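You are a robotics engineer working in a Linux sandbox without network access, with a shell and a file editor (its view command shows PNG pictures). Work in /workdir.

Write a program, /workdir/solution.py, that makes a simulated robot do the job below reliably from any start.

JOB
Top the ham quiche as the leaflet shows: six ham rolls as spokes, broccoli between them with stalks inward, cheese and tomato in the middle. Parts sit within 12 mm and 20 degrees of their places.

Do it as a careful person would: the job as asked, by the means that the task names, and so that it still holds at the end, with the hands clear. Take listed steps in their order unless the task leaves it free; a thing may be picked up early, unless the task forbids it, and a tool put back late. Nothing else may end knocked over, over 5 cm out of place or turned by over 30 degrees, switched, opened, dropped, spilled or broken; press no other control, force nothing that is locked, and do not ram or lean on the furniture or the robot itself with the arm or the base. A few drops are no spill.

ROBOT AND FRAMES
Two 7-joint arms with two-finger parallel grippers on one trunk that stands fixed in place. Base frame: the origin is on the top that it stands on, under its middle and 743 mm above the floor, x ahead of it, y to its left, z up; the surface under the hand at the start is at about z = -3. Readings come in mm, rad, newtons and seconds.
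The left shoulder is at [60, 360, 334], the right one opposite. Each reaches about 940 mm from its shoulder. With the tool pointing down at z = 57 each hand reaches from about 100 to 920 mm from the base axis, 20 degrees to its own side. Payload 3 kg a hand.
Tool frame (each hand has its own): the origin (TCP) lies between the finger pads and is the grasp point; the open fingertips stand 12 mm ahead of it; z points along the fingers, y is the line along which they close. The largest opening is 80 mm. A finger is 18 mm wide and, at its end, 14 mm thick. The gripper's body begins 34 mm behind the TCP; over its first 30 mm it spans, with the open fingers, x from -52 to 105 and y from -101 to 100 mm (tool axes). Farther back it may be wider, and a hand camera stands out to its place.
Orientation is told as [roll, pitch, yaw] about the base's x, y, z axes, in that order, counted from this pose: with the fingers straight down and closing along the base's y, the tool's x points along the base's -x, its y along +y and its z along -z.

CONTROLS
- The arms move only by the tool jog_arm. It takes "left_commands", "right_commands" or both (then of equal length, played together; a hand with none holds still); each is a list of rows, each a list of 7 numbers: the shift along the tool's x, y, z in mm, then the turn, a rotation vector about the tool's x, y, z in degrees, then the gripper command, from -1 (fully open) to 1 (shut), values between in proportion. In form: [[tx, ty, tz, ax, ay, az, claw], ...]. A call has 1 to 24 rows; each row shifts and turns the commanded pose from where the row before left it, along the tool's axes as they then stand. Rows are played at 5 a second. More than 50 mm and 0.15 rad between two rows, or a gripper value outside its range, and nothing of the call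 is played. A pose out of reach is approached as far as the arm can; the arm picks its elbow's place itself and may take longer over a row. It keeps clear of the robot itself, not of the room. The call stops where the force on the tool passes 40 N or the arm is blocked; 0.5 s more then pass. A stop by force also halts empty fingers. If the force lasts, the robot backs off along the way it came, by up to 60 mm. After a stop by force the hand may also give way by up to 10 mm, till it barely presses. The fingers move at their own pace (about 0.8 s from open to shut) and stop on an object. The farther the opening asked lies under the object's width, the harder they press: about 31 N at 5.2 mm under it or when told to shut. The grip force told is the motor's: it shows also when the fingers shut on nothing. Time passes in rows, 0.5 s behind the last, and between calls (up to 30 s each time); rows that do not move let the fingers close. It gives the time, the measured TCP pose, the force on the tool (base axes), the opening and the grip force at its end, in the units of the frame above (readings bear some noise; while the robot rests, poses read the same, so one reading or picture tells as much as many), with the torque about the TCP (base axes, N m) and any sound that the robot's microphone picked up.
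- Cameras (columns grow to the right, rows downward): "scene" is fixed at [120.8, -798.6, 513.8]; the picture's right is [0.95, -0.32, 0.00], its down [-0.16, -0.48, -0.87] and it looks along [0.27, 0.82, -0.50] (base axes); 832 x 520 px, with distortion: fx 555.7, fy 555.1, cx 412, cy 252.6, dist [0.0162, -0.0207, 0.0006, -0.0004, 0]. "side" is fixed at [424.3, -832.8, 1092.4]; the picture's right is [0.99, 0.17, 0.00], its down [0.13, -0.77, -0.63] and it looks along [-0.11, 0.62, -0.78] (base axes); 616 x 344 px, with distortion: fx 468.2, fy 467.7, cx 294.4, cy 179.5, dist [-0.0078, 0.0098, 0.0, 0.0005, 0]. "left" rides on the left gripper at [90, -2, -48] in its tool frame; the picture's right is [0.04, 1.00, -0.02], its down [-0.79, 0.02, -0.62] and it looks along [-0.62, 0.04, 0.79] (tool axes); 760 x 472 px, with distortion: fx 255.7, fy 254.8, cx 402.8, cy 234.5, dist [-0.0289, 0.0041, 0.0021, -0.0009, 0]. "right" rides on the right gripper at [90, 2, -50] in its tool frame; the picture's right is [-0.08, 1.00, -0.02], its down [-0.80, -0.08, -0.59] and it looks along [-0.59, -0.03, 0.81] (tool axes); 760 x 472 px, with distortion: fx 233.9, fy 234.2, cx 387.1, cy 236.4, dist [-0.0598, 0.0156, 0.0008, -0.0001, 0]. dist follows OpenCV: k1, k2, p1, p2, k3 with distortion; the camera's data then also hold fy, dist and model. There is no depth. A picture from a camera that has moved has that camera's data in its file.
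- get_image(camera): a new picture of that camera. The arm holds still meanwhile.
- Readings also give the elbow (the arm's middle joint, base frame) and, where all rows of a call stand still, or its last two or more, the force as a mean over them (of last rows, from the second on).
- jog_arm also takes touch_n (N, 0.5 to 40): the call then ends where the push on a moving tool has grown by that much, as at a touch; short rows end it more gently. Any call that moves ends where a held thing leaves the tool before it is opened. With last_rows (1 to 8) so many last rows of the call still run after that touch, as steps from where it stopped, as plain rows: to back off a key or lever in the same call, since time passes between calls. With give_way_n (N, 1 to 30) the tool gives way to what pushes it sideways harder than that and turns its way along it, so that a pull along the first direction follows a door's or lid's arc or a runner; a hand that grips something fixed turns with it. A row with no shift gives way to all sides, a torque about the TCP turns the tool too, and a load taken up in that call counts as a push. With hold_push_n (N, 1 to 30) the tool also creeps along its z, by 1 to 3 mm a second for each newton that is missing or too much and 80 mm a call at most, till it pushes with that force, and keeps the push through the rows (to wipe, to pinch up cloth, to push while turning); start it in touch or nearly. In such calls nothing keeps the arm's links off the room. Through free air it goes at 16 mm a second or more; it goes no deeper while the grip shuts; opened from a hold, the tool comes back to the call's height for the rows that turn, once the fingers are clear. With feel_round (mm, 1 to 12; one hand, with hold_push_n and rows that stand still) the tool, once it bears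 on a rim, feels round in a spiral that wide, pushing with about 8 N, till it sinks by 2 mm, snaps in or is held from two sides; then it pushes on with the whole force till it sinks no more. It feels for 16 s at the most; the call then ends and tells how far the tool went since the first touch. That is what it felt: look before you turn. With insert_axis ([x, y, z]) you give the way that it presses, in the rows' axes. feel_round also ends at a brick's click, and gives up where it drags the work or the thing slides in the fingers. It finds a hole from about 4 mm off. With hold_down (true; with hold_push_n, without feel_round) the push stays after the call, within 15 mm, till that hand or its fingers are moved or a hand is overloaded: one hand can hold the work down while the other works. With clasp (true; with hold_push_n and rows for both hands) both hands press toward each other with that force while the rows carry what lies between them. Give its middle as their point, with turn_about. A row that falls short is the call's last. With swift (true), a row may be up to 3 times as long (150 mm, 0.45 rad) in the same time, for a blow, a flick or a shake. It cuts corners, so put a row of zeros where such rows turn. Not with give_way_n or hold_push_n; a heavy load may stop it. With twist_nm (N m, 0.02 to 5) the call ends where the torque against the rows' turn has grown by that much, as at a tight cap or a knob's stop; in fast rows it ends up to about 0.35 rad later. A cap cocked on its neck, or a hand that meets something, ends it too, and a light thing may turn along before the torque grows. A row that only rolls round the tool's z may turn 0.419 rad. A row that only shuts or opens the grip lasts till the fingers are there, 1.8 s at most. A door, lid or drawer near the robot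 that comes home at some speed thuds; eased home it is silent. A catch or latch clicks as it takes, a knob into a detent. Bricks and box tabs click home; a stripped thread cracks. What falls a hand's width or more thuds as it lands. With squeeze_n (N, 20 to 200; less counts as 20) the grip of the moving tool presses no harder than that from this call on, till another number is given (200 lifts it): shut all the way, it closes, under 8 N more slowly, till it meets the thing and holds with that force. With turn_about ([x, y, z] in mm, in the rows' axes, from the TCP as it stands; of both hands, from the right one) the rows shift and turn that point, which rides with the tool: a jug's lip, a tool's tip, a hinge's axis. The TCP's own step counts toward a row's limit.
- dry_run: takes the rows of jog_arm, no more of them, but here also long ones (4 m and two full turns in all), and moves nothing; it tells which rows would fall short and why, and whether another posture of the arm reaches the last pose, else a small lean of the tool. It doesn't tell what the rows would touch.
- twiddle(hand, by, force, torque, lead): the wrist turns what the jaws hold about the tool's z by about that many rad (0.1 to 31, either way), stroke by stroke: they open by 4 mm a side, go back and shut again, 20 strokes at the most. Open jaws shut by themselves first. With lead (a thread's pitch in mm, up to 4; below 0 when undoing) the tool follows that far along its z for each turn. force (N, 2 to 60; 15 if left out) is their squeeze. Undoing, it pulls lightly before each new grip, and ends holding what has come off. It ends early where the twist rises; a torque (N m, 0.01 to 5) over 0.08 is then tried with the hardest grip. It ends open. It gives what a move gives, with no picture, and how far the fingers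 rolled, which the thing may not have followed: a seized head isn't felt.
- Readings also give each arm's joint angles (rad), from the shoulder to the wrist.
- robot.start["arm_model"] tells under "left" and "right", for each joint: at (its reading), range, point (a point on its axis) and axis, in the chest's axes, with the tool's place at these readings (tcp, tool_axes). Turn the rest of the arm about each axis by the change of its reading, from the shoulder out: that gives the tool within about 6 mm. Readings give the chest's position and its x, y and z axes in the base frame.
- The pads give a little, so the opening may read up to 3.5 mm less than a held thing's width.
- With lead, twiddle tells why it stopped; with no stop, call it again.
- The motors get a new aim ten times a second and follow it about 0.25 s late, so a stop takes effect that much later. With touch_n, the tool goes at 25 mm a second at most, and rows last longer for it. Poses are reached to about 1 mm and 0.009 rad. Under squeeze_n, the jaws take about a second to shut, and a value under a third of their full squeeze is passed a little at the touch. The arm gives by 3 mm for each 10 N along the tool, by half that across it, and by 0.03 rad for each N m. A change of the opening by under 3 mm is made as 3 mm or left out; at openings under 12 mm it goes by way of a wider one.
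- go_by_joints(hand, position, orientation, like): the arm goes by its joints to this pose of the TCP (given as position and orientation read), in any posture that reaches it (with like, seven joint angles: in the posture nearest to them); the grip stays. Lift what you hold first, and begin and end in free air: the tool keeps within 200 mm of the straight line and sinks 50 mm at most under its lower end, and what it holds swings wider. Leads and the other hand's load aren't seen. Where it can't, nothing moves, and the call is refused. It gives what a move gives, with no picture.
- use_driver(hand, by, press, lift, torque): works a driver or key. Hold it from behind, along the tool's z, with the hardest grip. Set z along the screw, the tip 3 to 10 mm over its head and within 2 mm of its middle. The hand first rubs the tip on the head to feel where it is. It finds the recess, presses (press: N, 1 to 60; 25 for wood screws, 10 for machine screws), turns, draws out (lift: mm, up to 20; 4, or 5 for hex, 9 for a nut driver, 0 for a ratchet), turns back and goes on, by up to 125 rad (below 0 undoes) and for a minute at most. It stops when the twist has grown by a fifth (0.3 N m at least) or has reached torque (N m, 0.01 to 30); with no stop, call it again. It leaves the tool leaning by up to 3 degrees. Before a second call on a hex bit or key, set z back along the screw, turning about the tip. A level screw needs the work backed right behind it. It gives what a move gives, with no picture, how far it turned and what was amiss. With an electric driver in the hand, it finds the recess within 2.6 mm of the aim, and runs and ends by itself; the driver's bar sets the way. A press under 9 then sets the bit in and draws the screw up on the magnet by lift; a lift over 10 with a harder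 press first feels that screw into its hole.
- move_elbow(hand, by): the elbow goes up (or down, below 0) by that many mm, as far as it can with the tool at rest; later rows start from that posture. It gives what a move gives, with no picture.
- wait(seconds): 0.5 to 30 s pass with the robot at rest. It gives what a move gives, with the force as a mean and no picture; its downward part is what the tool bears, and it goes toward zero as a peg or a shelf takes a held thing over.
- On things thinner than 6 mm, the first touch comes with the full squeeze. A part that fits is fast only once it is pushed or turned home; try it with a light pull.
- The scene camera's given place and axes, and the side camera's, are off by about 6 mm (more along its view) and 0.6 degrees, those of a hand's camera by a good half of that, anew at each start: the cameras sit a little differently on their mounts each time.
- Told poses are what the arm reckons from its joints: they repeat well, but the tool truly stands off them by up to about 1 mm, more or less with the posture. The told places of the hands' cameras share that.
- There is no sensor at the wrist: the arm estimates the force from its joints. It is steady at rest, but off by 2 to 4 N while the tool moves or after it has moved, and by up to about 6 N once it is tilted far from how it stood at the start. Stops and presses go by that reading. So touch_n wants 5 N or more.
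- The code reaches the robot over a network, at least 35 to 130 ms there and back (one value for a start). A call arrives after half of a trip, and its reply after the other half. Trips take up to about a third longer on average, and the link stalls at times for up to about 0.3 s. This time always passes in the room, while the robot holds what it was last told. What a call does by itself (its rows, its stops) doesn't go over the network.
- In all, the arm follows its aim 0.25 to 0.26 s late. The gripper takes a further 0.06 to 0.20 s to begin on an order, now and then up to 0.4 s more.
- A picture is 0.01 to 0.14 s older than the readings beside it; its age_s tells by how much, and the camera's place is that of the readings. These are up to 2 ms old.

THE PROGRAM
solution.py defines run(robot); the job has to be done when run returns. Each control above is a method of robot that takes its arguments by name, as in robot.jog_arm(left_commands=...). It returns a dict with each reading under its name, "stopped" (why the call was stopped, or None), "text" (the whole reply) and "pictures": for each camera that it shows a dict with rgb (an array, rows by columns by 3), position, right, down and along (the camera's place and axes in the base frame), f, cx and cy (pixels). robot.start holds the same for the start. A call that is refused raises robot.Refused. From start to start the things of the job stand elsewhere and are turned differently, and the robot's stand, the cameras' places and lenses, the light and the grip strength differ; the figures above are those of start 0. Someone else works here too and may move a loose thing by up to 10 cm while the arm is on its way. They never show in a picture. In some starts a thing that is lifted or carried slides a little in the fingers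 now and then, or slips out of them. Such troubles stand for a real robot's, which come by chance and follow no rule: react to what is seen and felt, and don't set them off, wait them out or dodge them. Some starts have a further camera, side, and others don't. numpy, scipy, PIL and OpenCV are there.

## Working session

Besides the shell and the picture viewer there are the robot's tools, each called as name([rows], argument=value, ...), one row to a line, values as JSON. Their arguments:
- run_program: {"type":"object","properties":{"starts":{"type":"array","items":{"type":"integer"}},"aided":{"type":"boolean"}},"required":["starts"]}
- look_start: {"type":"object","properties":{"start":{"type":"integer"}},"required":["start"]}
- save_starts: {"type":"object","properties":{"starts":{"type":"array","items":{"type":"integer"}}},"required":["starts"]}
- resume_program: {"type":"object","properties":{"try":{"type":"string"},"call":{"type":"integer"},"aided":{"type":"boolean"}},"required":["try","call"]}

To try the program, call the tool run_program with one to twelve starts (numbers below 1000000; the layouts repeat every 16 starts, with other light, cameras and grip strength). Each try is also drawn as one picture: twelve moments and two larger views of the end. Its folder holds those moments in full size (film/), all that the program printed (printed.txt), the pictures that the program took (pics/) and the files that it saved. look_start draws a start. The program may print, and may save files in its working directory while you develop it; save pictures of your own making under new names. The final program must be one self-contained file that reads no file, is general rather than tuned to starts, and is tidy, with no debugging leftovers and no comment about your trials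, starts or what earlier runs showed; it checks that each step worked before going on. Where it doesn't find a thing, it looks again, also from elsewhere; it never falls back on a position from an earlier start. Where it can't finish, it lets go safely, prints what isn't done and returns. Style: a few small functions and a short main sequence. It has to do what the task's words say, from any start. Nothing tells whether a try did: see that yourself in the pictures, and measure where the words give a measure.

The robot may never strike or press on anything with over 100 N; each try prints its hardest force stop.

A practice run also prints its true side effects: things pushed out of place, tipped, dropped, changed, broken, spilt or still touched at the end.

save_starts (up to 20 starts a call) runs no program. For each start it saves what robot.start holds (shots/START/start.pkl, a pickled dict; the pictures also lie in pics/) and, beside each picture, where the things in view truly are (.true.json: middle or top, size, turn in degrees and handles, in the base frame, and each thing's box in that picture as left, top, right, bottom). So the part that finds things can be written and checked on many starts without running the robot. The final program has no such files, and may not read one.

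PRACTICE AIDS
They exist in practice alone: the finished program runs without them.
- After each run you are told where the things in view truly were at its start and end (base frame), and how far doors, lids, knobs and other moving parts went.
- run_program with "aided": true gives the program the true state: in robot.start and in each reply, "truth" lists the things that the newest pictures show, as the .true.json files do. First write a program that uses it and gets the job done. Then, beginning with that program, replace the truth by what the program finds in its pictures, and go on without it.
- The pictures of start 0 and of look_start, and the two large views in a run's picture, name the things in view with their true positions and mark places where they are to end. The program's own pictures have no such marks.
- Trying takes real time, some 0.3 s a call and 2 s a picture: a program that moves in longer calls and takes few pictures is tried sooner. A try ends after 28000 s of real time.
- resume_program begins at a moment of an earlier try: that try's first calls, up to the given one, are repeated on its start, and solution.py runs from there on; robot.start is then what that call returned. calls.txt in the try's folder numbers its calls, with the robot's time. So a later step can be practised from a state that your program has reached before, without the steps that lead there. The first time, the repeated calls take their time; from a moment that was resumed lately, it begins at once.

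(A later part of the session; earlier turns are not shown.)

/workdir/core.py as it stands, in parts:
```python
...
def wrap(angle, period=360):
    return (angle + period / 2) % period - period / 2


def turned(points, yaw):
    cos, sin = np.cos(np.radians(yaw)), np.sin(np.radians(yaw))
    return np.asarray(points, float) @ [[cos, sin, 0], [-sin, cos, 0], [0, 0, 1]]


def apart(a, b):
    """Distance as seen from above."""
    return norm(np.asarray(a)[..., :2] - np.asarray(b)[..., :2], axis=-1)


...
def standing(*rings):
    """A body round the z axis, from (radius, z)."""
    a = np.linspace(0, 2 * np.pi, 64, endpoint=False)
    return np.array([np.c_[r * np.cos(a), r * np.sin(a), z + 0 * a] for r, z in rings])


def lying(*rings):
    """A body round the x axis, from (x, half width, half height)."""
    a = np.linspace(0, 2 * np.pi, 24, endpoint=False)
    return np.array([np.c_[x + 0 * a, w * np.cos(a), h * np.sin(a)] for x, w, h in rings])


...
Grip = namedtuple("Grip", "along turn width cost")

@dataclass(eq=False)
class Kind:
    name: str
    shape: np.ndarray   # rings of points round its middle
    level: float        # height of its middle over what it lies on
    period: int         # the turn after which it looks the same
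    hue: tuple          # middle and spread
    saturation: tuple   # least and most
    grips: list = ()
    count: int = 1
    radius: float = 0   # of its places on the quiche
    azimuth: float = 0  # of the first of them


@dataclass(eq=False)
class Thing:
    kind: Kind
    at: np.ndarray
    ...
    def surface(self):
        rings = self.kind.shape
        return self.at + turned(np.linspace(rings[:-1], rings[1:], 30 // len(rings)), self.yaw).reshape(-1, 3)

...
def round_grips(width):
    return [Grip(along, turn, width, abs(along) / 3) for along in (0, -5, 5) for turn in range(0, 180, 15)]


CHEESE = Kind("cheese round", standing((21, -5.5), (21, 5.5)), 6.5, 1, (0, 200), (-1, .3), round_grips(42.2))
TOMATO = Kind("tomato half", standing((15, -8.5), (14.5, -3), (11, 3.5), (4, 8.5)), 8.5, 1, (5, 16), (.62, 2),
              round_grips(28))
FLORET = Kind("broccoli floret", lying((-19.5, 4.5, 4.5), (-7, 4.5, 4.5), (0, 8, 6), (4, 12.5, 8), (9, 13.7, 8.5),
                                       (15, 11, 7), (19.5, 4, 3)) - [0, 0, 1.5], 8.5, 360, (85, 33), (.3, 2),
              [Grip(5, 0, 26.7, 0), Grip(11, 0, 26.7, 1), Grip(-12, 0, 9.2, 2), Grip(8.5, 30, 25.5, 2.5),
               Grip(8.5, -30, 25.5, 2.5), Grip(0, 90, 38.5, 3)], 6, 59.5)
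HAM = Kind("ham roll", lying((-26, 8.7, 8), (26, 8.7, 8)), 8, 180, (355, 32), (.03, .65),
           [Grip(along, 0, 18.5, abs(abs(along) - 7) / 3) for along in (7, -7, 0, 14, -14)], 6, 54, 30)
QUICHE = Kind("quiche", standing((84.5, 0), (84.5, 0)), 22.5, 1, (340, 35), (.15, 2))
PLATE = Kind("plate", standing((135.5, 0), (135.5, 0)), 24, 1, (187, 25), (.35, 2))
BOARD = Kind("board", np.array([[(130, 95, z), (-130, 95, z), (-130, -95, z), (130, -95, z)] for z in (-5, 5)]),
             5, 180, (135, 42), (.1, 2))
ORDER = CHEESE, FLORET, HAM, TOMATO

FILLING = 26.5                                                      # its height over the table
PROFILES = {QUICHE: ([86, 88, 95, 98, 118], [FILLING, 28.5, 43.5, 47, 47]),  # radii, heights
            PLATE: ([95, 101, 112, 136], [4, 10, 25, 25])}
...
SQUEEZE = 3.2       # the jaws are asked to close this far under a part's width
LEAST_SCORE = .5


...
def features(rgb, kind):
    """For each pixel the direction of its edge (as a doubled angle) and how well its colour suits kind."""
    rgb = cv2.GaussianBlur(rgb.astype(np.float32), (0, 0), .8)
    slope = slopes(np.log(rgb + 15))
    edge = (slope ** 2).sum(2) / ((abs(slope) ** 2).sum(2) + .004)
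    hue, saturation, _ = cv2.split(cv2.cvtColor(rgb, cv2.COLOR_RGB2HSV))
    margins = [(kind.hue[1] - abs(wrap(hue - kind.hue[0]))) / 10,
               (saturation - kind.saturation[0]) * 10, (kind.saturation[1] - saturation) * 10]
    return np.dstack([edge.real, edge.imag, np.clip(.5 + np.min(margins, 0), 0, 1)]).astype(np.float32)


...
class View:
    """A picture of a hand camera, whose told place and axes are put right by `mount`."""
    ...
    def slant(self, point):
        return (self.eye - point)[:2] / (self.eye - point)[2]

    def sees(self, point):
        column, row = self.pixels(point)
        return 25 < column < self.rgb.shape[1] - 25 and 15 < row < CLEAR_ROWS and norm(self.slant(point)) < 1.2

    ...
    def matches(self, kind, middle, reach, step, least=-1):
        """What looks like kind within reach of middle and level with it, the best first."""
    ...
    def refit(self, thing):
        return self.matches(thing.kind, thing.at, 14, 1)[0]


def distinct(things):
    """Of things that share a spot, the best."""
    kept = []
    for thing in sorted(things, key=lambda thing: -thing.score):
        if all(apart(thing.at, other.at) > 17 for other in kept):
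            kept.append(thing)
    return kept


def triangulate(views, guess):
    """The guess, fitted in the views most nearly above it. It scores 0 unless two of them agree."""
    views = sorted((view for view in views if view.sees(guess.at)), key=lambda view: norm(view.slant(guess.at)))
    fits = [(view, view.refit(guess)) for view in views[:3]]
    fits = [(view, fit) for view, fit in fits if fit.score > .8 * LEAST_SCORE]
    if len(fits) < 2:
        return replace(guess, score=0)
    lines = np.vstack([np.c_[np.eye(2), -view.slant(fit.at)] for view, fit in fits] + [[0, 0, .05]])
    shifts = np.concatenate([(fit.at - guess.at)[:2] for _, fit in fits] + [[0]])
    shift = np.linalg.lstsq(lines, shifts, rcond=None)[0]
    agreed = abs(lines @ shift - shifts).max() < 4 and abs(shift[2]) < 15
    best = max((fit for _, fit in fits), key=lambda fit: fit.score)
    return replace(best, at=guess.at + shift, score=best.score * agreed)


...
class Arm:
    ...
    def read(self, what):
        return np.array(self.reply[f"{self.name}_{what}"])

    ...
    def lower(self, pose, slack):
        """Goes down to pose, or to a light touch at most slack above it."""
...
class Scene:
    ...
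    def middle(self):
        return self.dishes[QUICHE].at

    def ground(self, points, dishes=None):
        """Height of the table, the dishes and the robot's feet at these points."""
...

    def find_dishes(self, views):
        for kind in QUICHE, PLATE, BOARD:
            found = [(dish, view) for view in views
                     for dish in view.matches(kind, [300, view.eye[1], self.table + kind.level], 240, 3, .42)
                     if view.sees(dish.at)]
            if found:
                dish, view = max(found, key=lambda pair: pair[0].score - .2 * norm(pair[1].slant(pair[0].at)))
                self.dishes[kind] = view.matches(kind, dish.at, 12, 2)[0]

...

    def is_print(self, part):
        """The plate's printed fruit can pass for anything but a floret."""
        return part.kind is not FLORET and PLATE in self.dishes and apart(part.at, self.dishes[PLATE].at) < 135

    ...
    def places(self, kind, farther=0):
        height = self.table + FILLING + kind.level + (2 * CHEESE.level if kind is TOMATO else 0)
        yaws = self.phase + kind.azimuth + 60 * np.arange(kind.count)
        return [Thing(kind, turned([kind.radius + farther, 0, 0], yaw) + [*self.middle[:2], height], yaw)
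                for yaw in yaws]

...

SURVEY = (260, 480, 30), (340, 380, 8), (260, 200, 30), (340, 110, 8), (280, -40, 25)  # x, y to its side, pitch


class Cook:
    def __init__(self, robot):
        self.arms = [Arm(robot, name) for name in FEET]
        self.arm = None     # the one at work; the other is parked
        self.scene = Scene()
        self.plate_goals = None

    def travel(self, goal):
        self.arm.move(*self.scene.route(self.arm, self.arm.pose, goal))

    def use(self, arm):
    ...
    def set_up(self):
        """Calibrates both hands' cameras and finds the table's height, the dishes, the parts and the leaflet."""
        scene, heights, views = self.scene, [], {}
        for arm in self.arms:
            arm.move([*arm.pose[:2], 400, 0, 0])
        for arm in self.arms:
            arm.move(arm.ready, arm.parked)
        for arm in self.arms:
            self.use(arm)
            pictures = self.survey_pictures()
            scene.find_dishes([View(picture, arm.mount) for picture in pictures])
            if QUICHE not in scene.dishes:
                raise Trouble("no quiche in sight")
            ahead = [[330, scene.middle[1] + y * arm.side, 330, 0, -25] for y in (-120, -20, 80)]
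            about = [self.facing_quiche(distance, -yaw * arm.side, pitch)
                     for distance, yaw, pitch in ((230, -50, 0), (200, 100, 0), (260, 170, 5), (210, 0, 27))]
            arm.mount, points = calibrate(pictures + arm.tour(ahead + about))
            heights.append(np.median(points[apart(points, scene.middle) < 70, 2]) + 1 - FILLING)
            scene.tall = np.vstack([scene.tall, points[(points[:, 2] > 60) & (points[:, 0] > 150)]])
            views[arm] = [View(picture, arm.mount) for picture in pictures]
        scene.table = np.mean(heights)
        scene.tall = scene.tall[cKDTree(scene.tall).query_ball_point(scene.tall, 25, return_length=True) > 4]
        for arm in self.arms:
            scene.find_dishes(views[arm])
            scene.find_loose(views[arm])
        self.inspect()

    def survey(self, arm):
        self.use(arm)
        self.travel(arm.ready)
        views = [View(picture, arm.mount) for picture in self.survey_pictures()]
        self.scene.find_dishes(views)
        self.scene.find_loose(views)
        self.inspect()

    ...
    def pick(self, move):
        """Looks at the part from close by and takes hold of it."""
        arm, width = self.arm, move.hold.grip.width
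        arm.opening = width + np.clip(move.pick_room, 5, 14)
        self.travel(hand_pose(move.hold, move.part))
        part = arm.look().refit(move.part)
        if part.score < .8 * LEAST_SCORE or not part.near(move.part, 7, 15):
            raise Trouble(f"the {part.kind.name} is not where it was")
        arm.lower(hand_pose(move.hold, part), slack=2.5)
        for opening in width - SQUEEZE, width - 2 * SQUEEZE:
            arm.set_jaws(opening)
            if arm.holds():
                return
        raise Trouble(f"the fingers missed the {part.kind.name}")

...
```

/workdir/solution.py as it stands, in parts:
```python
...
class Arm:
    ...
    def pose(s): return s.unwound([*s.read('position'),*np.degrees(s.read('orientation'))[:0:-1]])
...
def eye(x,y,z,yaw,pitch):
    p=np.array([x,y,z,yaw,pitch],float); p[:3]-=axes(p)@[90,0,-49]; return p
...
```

View /workdir/a.png

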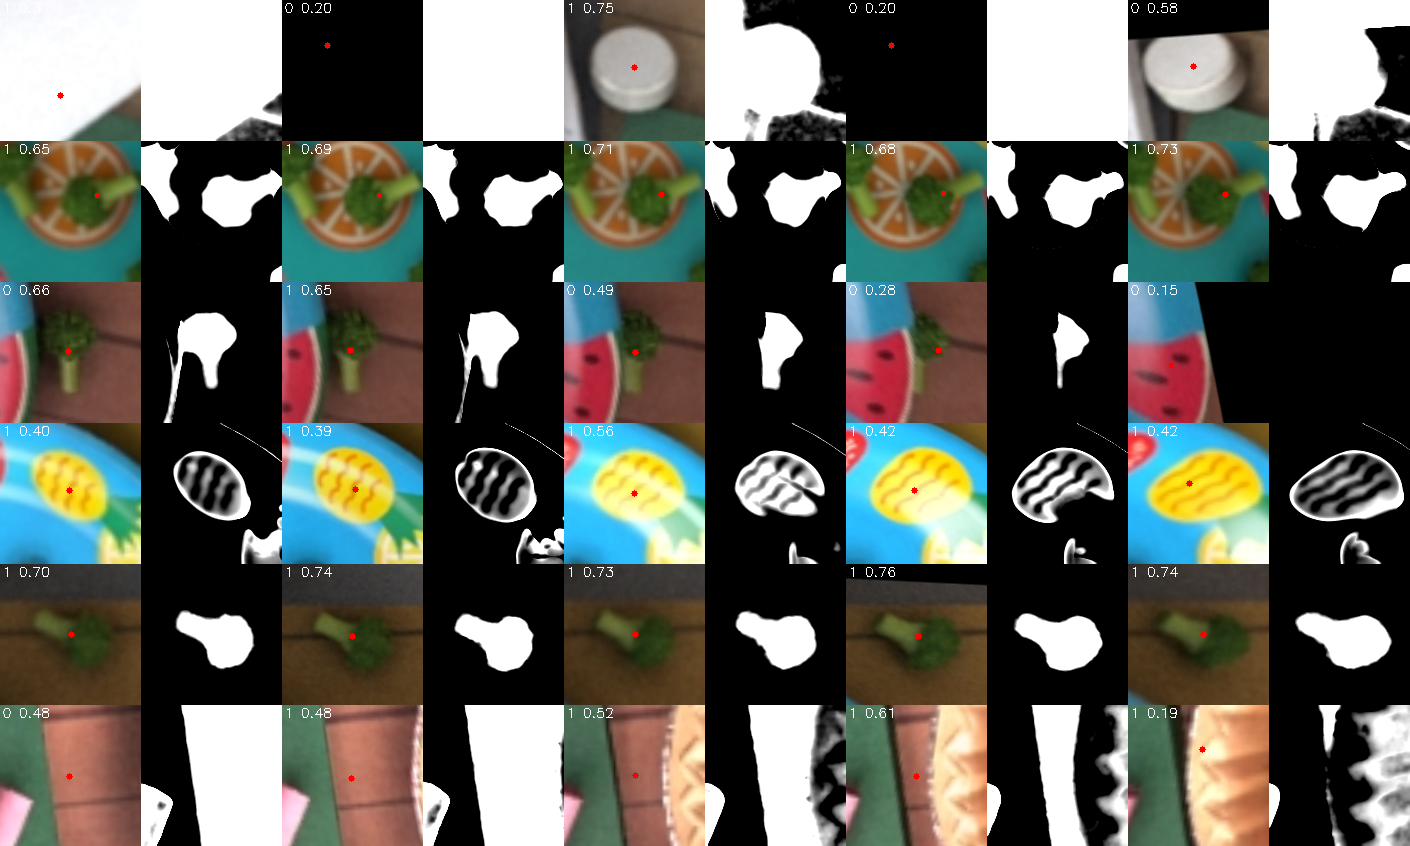

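```bash
cd /workdir && cat > ed.py <<'E'
def sub(*pairs,f='core.py'):
    s=open(f).read()
    for a,b in zip(pairs[::2],pairs[1::2]):
        assert s.count(a)==1,(s.count(a),a)
        s=s.replace(a,b)
    open(f,'w').write(s)
def between(a,b,new,f='core.py'):
    s=open(f).read(); assert s.count(a)==1,(s.count(a),a); i=s.index(a); j=s.index(b,i+1) if b else len(s)
    open(f,'w').write(s[:i]+new+s[j:])
E
python3 - <<'E'
from ed import *
between('@dataclass(eq=False)\nclass Kind','@dataclass(eq=False)\nclass Thing','''@dataclass(eq=False)
class Kind:
    name: str
    shape: np.ndarray       # rings of points round its middle
    level: float            # height of its middle over what it lies on
    hue: tuple = (-200, 200)
    saturation: tuple = (-1, 2)
    brightness: tuple = (-1, 2)
    least: float = .53      # the score that a match needs
    period: int = 1         # the turn after which it looks the same
    grips: list = ()
    count: int = 1
    radius: float = 0       # of its places on the quiche
    azimuth: float = 0      # of the first of them


''')
between('CHEESE = Kind','ORDER = ','''CHEESE = Kind("cheese round", standing((21, -5.5), (21, 5.5)), 6.5,
              saturation=(-1, .3), brightness=(.35, 2), least=.57, grips=round_grips(42.2))
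TOMATO = Kind("tomato half", standing((15, -8.5), (14.5, -3), (11, 3.5), (4, 8.5)), 8.5,
              hue=(-11, 21), saturation=(.62, 2), grips=round_grips(28))
FLORET = Kind("broccoli floret", lying((-19.5, 4.5, 4.5), (-7, 4.5, 4.5), (0, 8, 6), (4, 12.5, 8), (9, 13.7, 8.5),
                                       (15, 11, 7), (19.5, 4, 3)) - [0, 0, 1.5], 8.5,
              hue=(52, 118), saturation=(.3, 2), brightness=(-1, .9), period=360, count=6, radius=59.5,
              grips=[Grip(5, 0, 26.7, 0), Grip(11, 0, 26.7, 1), Grip(-12, 0, 9.2, 2),
                     Grip(8.5, 30, 25.5, 2.5), Grip(8.5, -30, 25.5, 2.5), Grip(0, 90, 38.5, 3)])
HAM = Kind("ham roll", lying((-26, 8.7, 8), (26, 8.7, 8)), 8,
           hue=(-37, 27), saturation=(.03, .65), least=.63, period=180, count=6, radius=54, azimuth=30,
           grips=[Grip(along, 0, 18.5, abs(abs(along) - 7) / 3) for along in (7, -7, 0, 14, -14)])
QUICHE = Kind("quiche", standing((84.5, 0), (84.5, 0)), 22.5, hue=(-55, 15), saturation=(.15, 2))
PLATE = Kind("plate", standing((135.5, 0), (135.5, 0)), 24, hue=(162, 212), saturation=(.35, 2), least=.38)
BOARD = Kind("board", np.array([[(130, 95, z), (-130, 95, z), (-130, -95, z), (130, -95, z)] for z in (-5, 5)]), 5,
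             hue=(93, 177), saturation=(.1, 2), least=.42, period=180)
''')
sub('LEAST_SCORE = .5\n','',
'''    hue, saturation, _ = cv2.split(cv2.cvtColor(rgb, cv2.COLOR_RGB2HSV))
    margins = [(kind.hue[1] - abs(wrap(hue - kind.hue[0]))) / 10,
               (saturation - kind.saturation[0]) * 10, (kind.saturation[1] - saturation) * 10]
    return np.dstack([edge.real, edge.imag, np.clip(.5 + np.min(margins, 0), 0, 1)]).astype(np.float32)
''','''    hue, saturation, brightness = cv2.split(cv2.cvtColor(rgb / 255, cv2.COLOR_RGB2HSV))
    margins = [(np.ptp(kind.hue) / 2 - abs(wrap(hue - np.mean(kind.hue)))) / 100,
               saturation - kind.saturation[0], kind.saturation[1] - saturation,
               brightness - kind.brightness[0], kind.brightness[1] - brightness]
    return np.dstack([edge.real, edge.imag, np.clip(.5 + 10 * np.min(margins, 0), 0, 1)]).astype(np.float32)
''',
'thing.at, 14, 1)[0]','thing.at, 18, 1)[0]',
'other.at) > 17','other.at) > 16',
'''    fits = [(view, view.refit(guess)) for view in views[:3]]
    fits = [(view, fit) for view, fit in fits if fit.score > .8 * LEAST_SCORE]
''','''    fits = sorted(((view, view.refit(guess)) for view in views[:4]), key=lambda pair: -pair[1].score)
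    fits = [(view, fit) for view, fit in fits[:3] if fit.score > .85 * guess.kind.least]
''',
'''    best = max((fit for _, fit in fits), key=lambda fit: fit.score)
    return replace(best, at=guess.at + shift, score=best.score * agreed)
''','''    best, second = fits[0][1], fits[1][1]
    return replace(best, at=guess.at + shift, score=agreed * (best.score + second.score) / 2)
''',
'part.score < .8 * LEAST_SCORE','part.score < .8 * part.kind.least',
'scene.find_dishes([View(picture, arm.mount) for picture in pictures])','scene.find_dishes([View(picture, arm.mount) for picture in pictures], arm.side)',
'scene.find_dishes(views[arm])','scene.find_dishes(views[arm], arm.side)','scene.find_loose(views[arm])','scene.find_loose(views[arm], arm.side)',
'scene.find_dishes(views)','scene.find_dishes(views, arm.side)','scene.find_loose(views)','scene.find_loose(views, arm.side)',
)
between('    def find_dishes','    def is_print','''    def find_dishes(self, views, side):
        for kind in QUICHE, PLATE, BOARD:
            found = [(dish, view) for view in views
                     for dish in view.matches(kind, [300, view.eye[1], self.table + kind.level], 240, 4, kind.least)
                     if view.sees(dish.at)]
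            if found:
                dish, view = max(found, key=lambda pair: pair[0].score - .2 * norm(pair[1].slant(pair[0].at)))
                dish, known = view.matches(kind, dish.at, 12, 2)[0], self.dishes.get(kind)
                if not known or dish.score > known.score - (.15 if dish.at[1] * side > 0 else -.15):
                    self.dishes[kind] = dish

    def find_loose(self, views, side):
        """Finds the parts that lie on one side of the table."""
        found = []
        for kind in ORDER:
            guesses = distinct(guess for view in views
                               for guess in view.matches(kind, [*view.eye[:2], self.table + 13], 300, 2, .4)
                               if apart(guess.at, self.middle) > 110 and guess.at[1] * side > -30)
            found += [triangulate(views, guess) for guess in guesses[:kind.count + 10]]
        found = [part for part in found if part.score > part.kind.least and not self.is_print(part)]
        for part in found:
            floor = self.ground(part.surface())
            part.at[2] = np.clip(part.at[2] - part.kind.level, floor.min(), floor.max()) + part.kind.level
        self.loose = distinct(found + [part for part in self.loose if part.at[1] * side < 0])

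''')
between('SURVEY = ','\n\nclass Cook','''# x, y toward the arm's own side, pitch
SURVEY = ((340, 280, 8), (340, 480, 8), (230, 560, 28), (260, 450, 30),
          (260, 240, 30), (250, 120, 34), (270, -30, 28), (340, 70, 8))
''')
E
cat > devtail.py <<'E'


# ======== development logging only ========
import pickle as _pk, time as _time, traceback as _tb
_log=open('log.txt','w'); _D=[]; _S={'truth':None,'clock':0,'tag':''}
def P(*a): print('%5.0f'%_S['clock'],*a,file=_log,flush=True)
def print_(*a): P('PRINT',*a)
def _r(x,n=1): return np.round(np.array(x,float),n).tolist()
def _t(p): return '%s%s%.0f(%.2f)'%(p.kind.name[0],_r(p.at),p.yaw,p.score)
def _wrap(c,n,before=None,after=None):
    f=getattr(c,n)
    def g(*a,**k):
        if before: before(*a,**k)
        try: r=f(*a,**k)
        except Trouble as e:
            if not hasattr(e,'seen'): e.seen=1; P('TROUBLE in',n,str(e)[:110])
            raise
        if after: after(r,*a,**k)
        return r
    setattr(c,n,g)
class _Robot:
    def __init__(s,r): s.r=r; s.start=r.start; s.Refused=r.Refused; s.dry=0; s.n=0
    def __getattr__(s,n):
        def call(**k):
            r=getattr(s.r,n)(**k); s.n+=1; _S['clock']=r.get('clock',_S['clock']) or _S['clock']; _S['n']=s.n
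            if n=='dry_run': s.dry+=1; _S['dry']=r['text']
            if n=='get_image':
                _S['truth']=r.get('truth'); p=dict(r['pictures'][k['camera']]); p['rgb']=cv2.imencode('.jpg',p['rgb'],[cv2.IMWRITE_JPEG_QUALITY,97,cv2.IMWRITE_JPEG_SAMPLING_FACTOR,cv2.IMWRITE_JPEG_SAMPLING_FACTOR_444])[1]
                _D.append(dict(arm=k['camera'],tag=_S['tag'],pic=p,truth=_S['truth'],clock=_S['clock']))
            if n=='jog_arm' and 'sound' in r['text'].lower(): P('SOUND',[l for l in r['text'].split('\n') if 'sound' in l.lower()])
            return r
        return call
def _tag(t): return lambda *a,**k:_S.update(tag=t)
def _laid(r,sc,v):
    o=[]
    for p in sc.laid:
        q=min(sc.places(p.kind),key=lambda q:apart(q.at,p.at)); e=turned(p.at-q.at,-q.yaw)
        o.append('%s%.0f:%.1f,%.1f,%.0f(%.2f)'%(p.kind.name[0],q.yaw,e[0],e[1],wrap(p.yaw-q.yaw,p.kind.period),p.score))
    P('laid',_r(sc.middle[:2]),*o)
_wrap(Cook,'survey_pictures',_tag('survey'),lambda *a:_S.update(tag='calib')); _wrap(Cook,'inspect',_tag('inspect')); _wrap(Cook,'put',_tag('put'))
_wrap(Cook,'pick',lambda c,m:(_S.update(tag='pick'),P('MOVE call',_S['n'],m.arm.name,_t(m.part),tuple(m.hold.grip)[:3],m.hold[1:],'room %.1f'%m.pick_room,'->',_r(m.place,0),'room %.1f'%m.place_room)),
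      lambda r,c,m:P('  grip',c.arm.opening,c.arm.read('grip_width'),c.arm.read('grip_force')))
_wrap(Scene,'find_laid',None,_laid)
_wrap(Scene,'find_loose',None,lambda r,sc,v,side:P('loose',side,*[_t(p) for p in list(sc.dishes.values())+sc.loose if p.at[1]*side>0]))
_wrap(Arm,'lower',None,lambda r,a,pose,**k:P('  low',_r(pose),'err',_r(a.read('position')-pose[:3]),'F',_r(a.read('wrist_force')),'w',a.read('grip_width'),a.read('grip_force')))
_wrap(Arm,'jog'); _wrap(Cook,'slide_plate',lambda *a:P('SLIDE call',_S['n']),lambda r,*a:P('slid',r))
_wrap(Cook,'set_up',None,lambda r,c:P('set up call',_S['n'],'table %.1f'%c.scene.table,'tall',len(c.scene.tall),[_r(a.mount) for a in c.arms]))
_plan=plan
def plan(scene,arm,part,targets):
    d=arm.robot.dry; t=_time.process_time(); m=_plan(scene,arm,part,targets)
    if not m or arm.robot.dry-d>4: P('plan',arm.name,_t(part),len(targets),'targets',bool(m),arm.robot.dry-d,'dry runs %.0fs'%(_time.process_time()-t),'' if m else _S['dry'][:160])
    return m
_run=run; _init=Cook.__init__
def _keep(c,r): _init(c,r); _S['cook']=c
Cook.__init__=_keep
def run(robot):
    t=_time.time()
    try: _run(_Robot(robot))
    except Exception: P(_tb.format_exc()); raise
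    finally:
        c=_S['cook']; P('END real %.0fs cpu %.0fs'%(_time.time()-t,_time.process_time()))
        _pk.dump(dict(D=_D,mount={a.name:a.mount for a in c.arms},table=c.scene.table,tall=c.scene.tall),open('dev.pkl','wb'))
E
cat core.py devtail.py > solution.py; python3 -c "import core"; df -h /workdir | tail -1
```

```text
/dev/vda        252G  2.7G   79G   4% /
```

run_program(starts=[3], aided=true)

```text
start 3: the program ran to its end; ended at 1184 s after 812 calls; force stops 0; side effects: none; picture: runs/017_start3/film.png
truly, at the start (base frame, mm): ham quiche middle [361.0, -116.0, 14.0], turned -79.0 degrees; broccoli floret middle [190.0, 167.0, 3.0], turned -73.0 degrees; broccoli floret middle [233.0, 123.0, 3.0], turned 95.0 degrees; broccoli floret middle [247.0, 73.0, 3.0], turned 3.0 degrees; broccoli floret middle [249.0, 195.0, 3.0], turned -176.0 degrees; broccoli floret middle [278.0, 159.0, 3.0], turned -42.0 degrees; broccoli floret middle [329.0, 114.0, 3.0], turned -15.0 degrees; ham roll middle [319.0, -362.0, 8.0], turned -159.0 degrees; ham roll middle [343.0, -398.0, 8.0], turned 34.0 degrees; ham roll middle [341.0, -454.0, 8.0], turned 24.0 degrees; ham roll middle [429.0, -308.0, 8.0], turned -13.0 degrees; ham roll middle [438.0, -367.0, 8.0], turned 21.0 degrees; ham roll middle [451.0, -427.0, 8.0], turned -71.0 degrees; goat cheese round middle [498.0, -428.0, 7.0], turned -56.0 degrees; cherry tomato half middle [232.0, -375.0, -2.0], turned -164.0 degrees; quiche leaflet middle [604.0, -74.0, 123.0], turned -76.0 degrees
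truly, at the end (base frame, mm): ham quiche middle [359.0, -116.0, 14.0], turned -79.0 degrees; broccoli floret middle [294.0, -118.0, 25.0], turned 176.0 degrees; broccoli floret middle [328.0, -165.0, 25.0], turned -118.0 degrees; broccoli floret middle [391.0, -59.0, 25.0], turned 60.0 degrees; broccoli floret middle [422.0, -114.0, 25.0], turned 17.0 degrees; broccoli floret middle [387.0, -175.0, 25.0], turned -68.0 degrees; broccoli floret middle [329.0, -62.0, 25.0], turned 120.0 degrees; ham roll middle [410.0, -146.0, 24.0], turned -30.0 degrees; ham roll middle [343.0, -398.0, 8.0], turned 34.0 degrees; ham roll middle [341.0, -454.0, 8.0], turned 24.0 degrees; ham roll middle [429.0, -308.0, 8.0], turned -13.0 degrees; ham roll middle [438.0, -367.0, 8.0], turned 21.0 degrees; ham roll middle [451.0, -427.0, 8.0], turned -71.0 degrees; goat cheese round middle [359.0, -120.0, 23.0], turned 4.0 degrees; cherry tomato half middle [232.0, -375.0, -2.0], turned -164.0 degrees; small juice bottle middle [244.0, 547.0, 42.0], turned 104.0 degrees
broccoli floret: the fingers missed the broccoli floret; looking again
broccoli floret: the left arm fell short; looking again
broccoli floret: the left arm fell short; looking again
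ham roll: the ham roll is not where it was; looking again
ham roll: the ham roll is not where it was; looking again
Not done: a ham roll could not be put in its place
```

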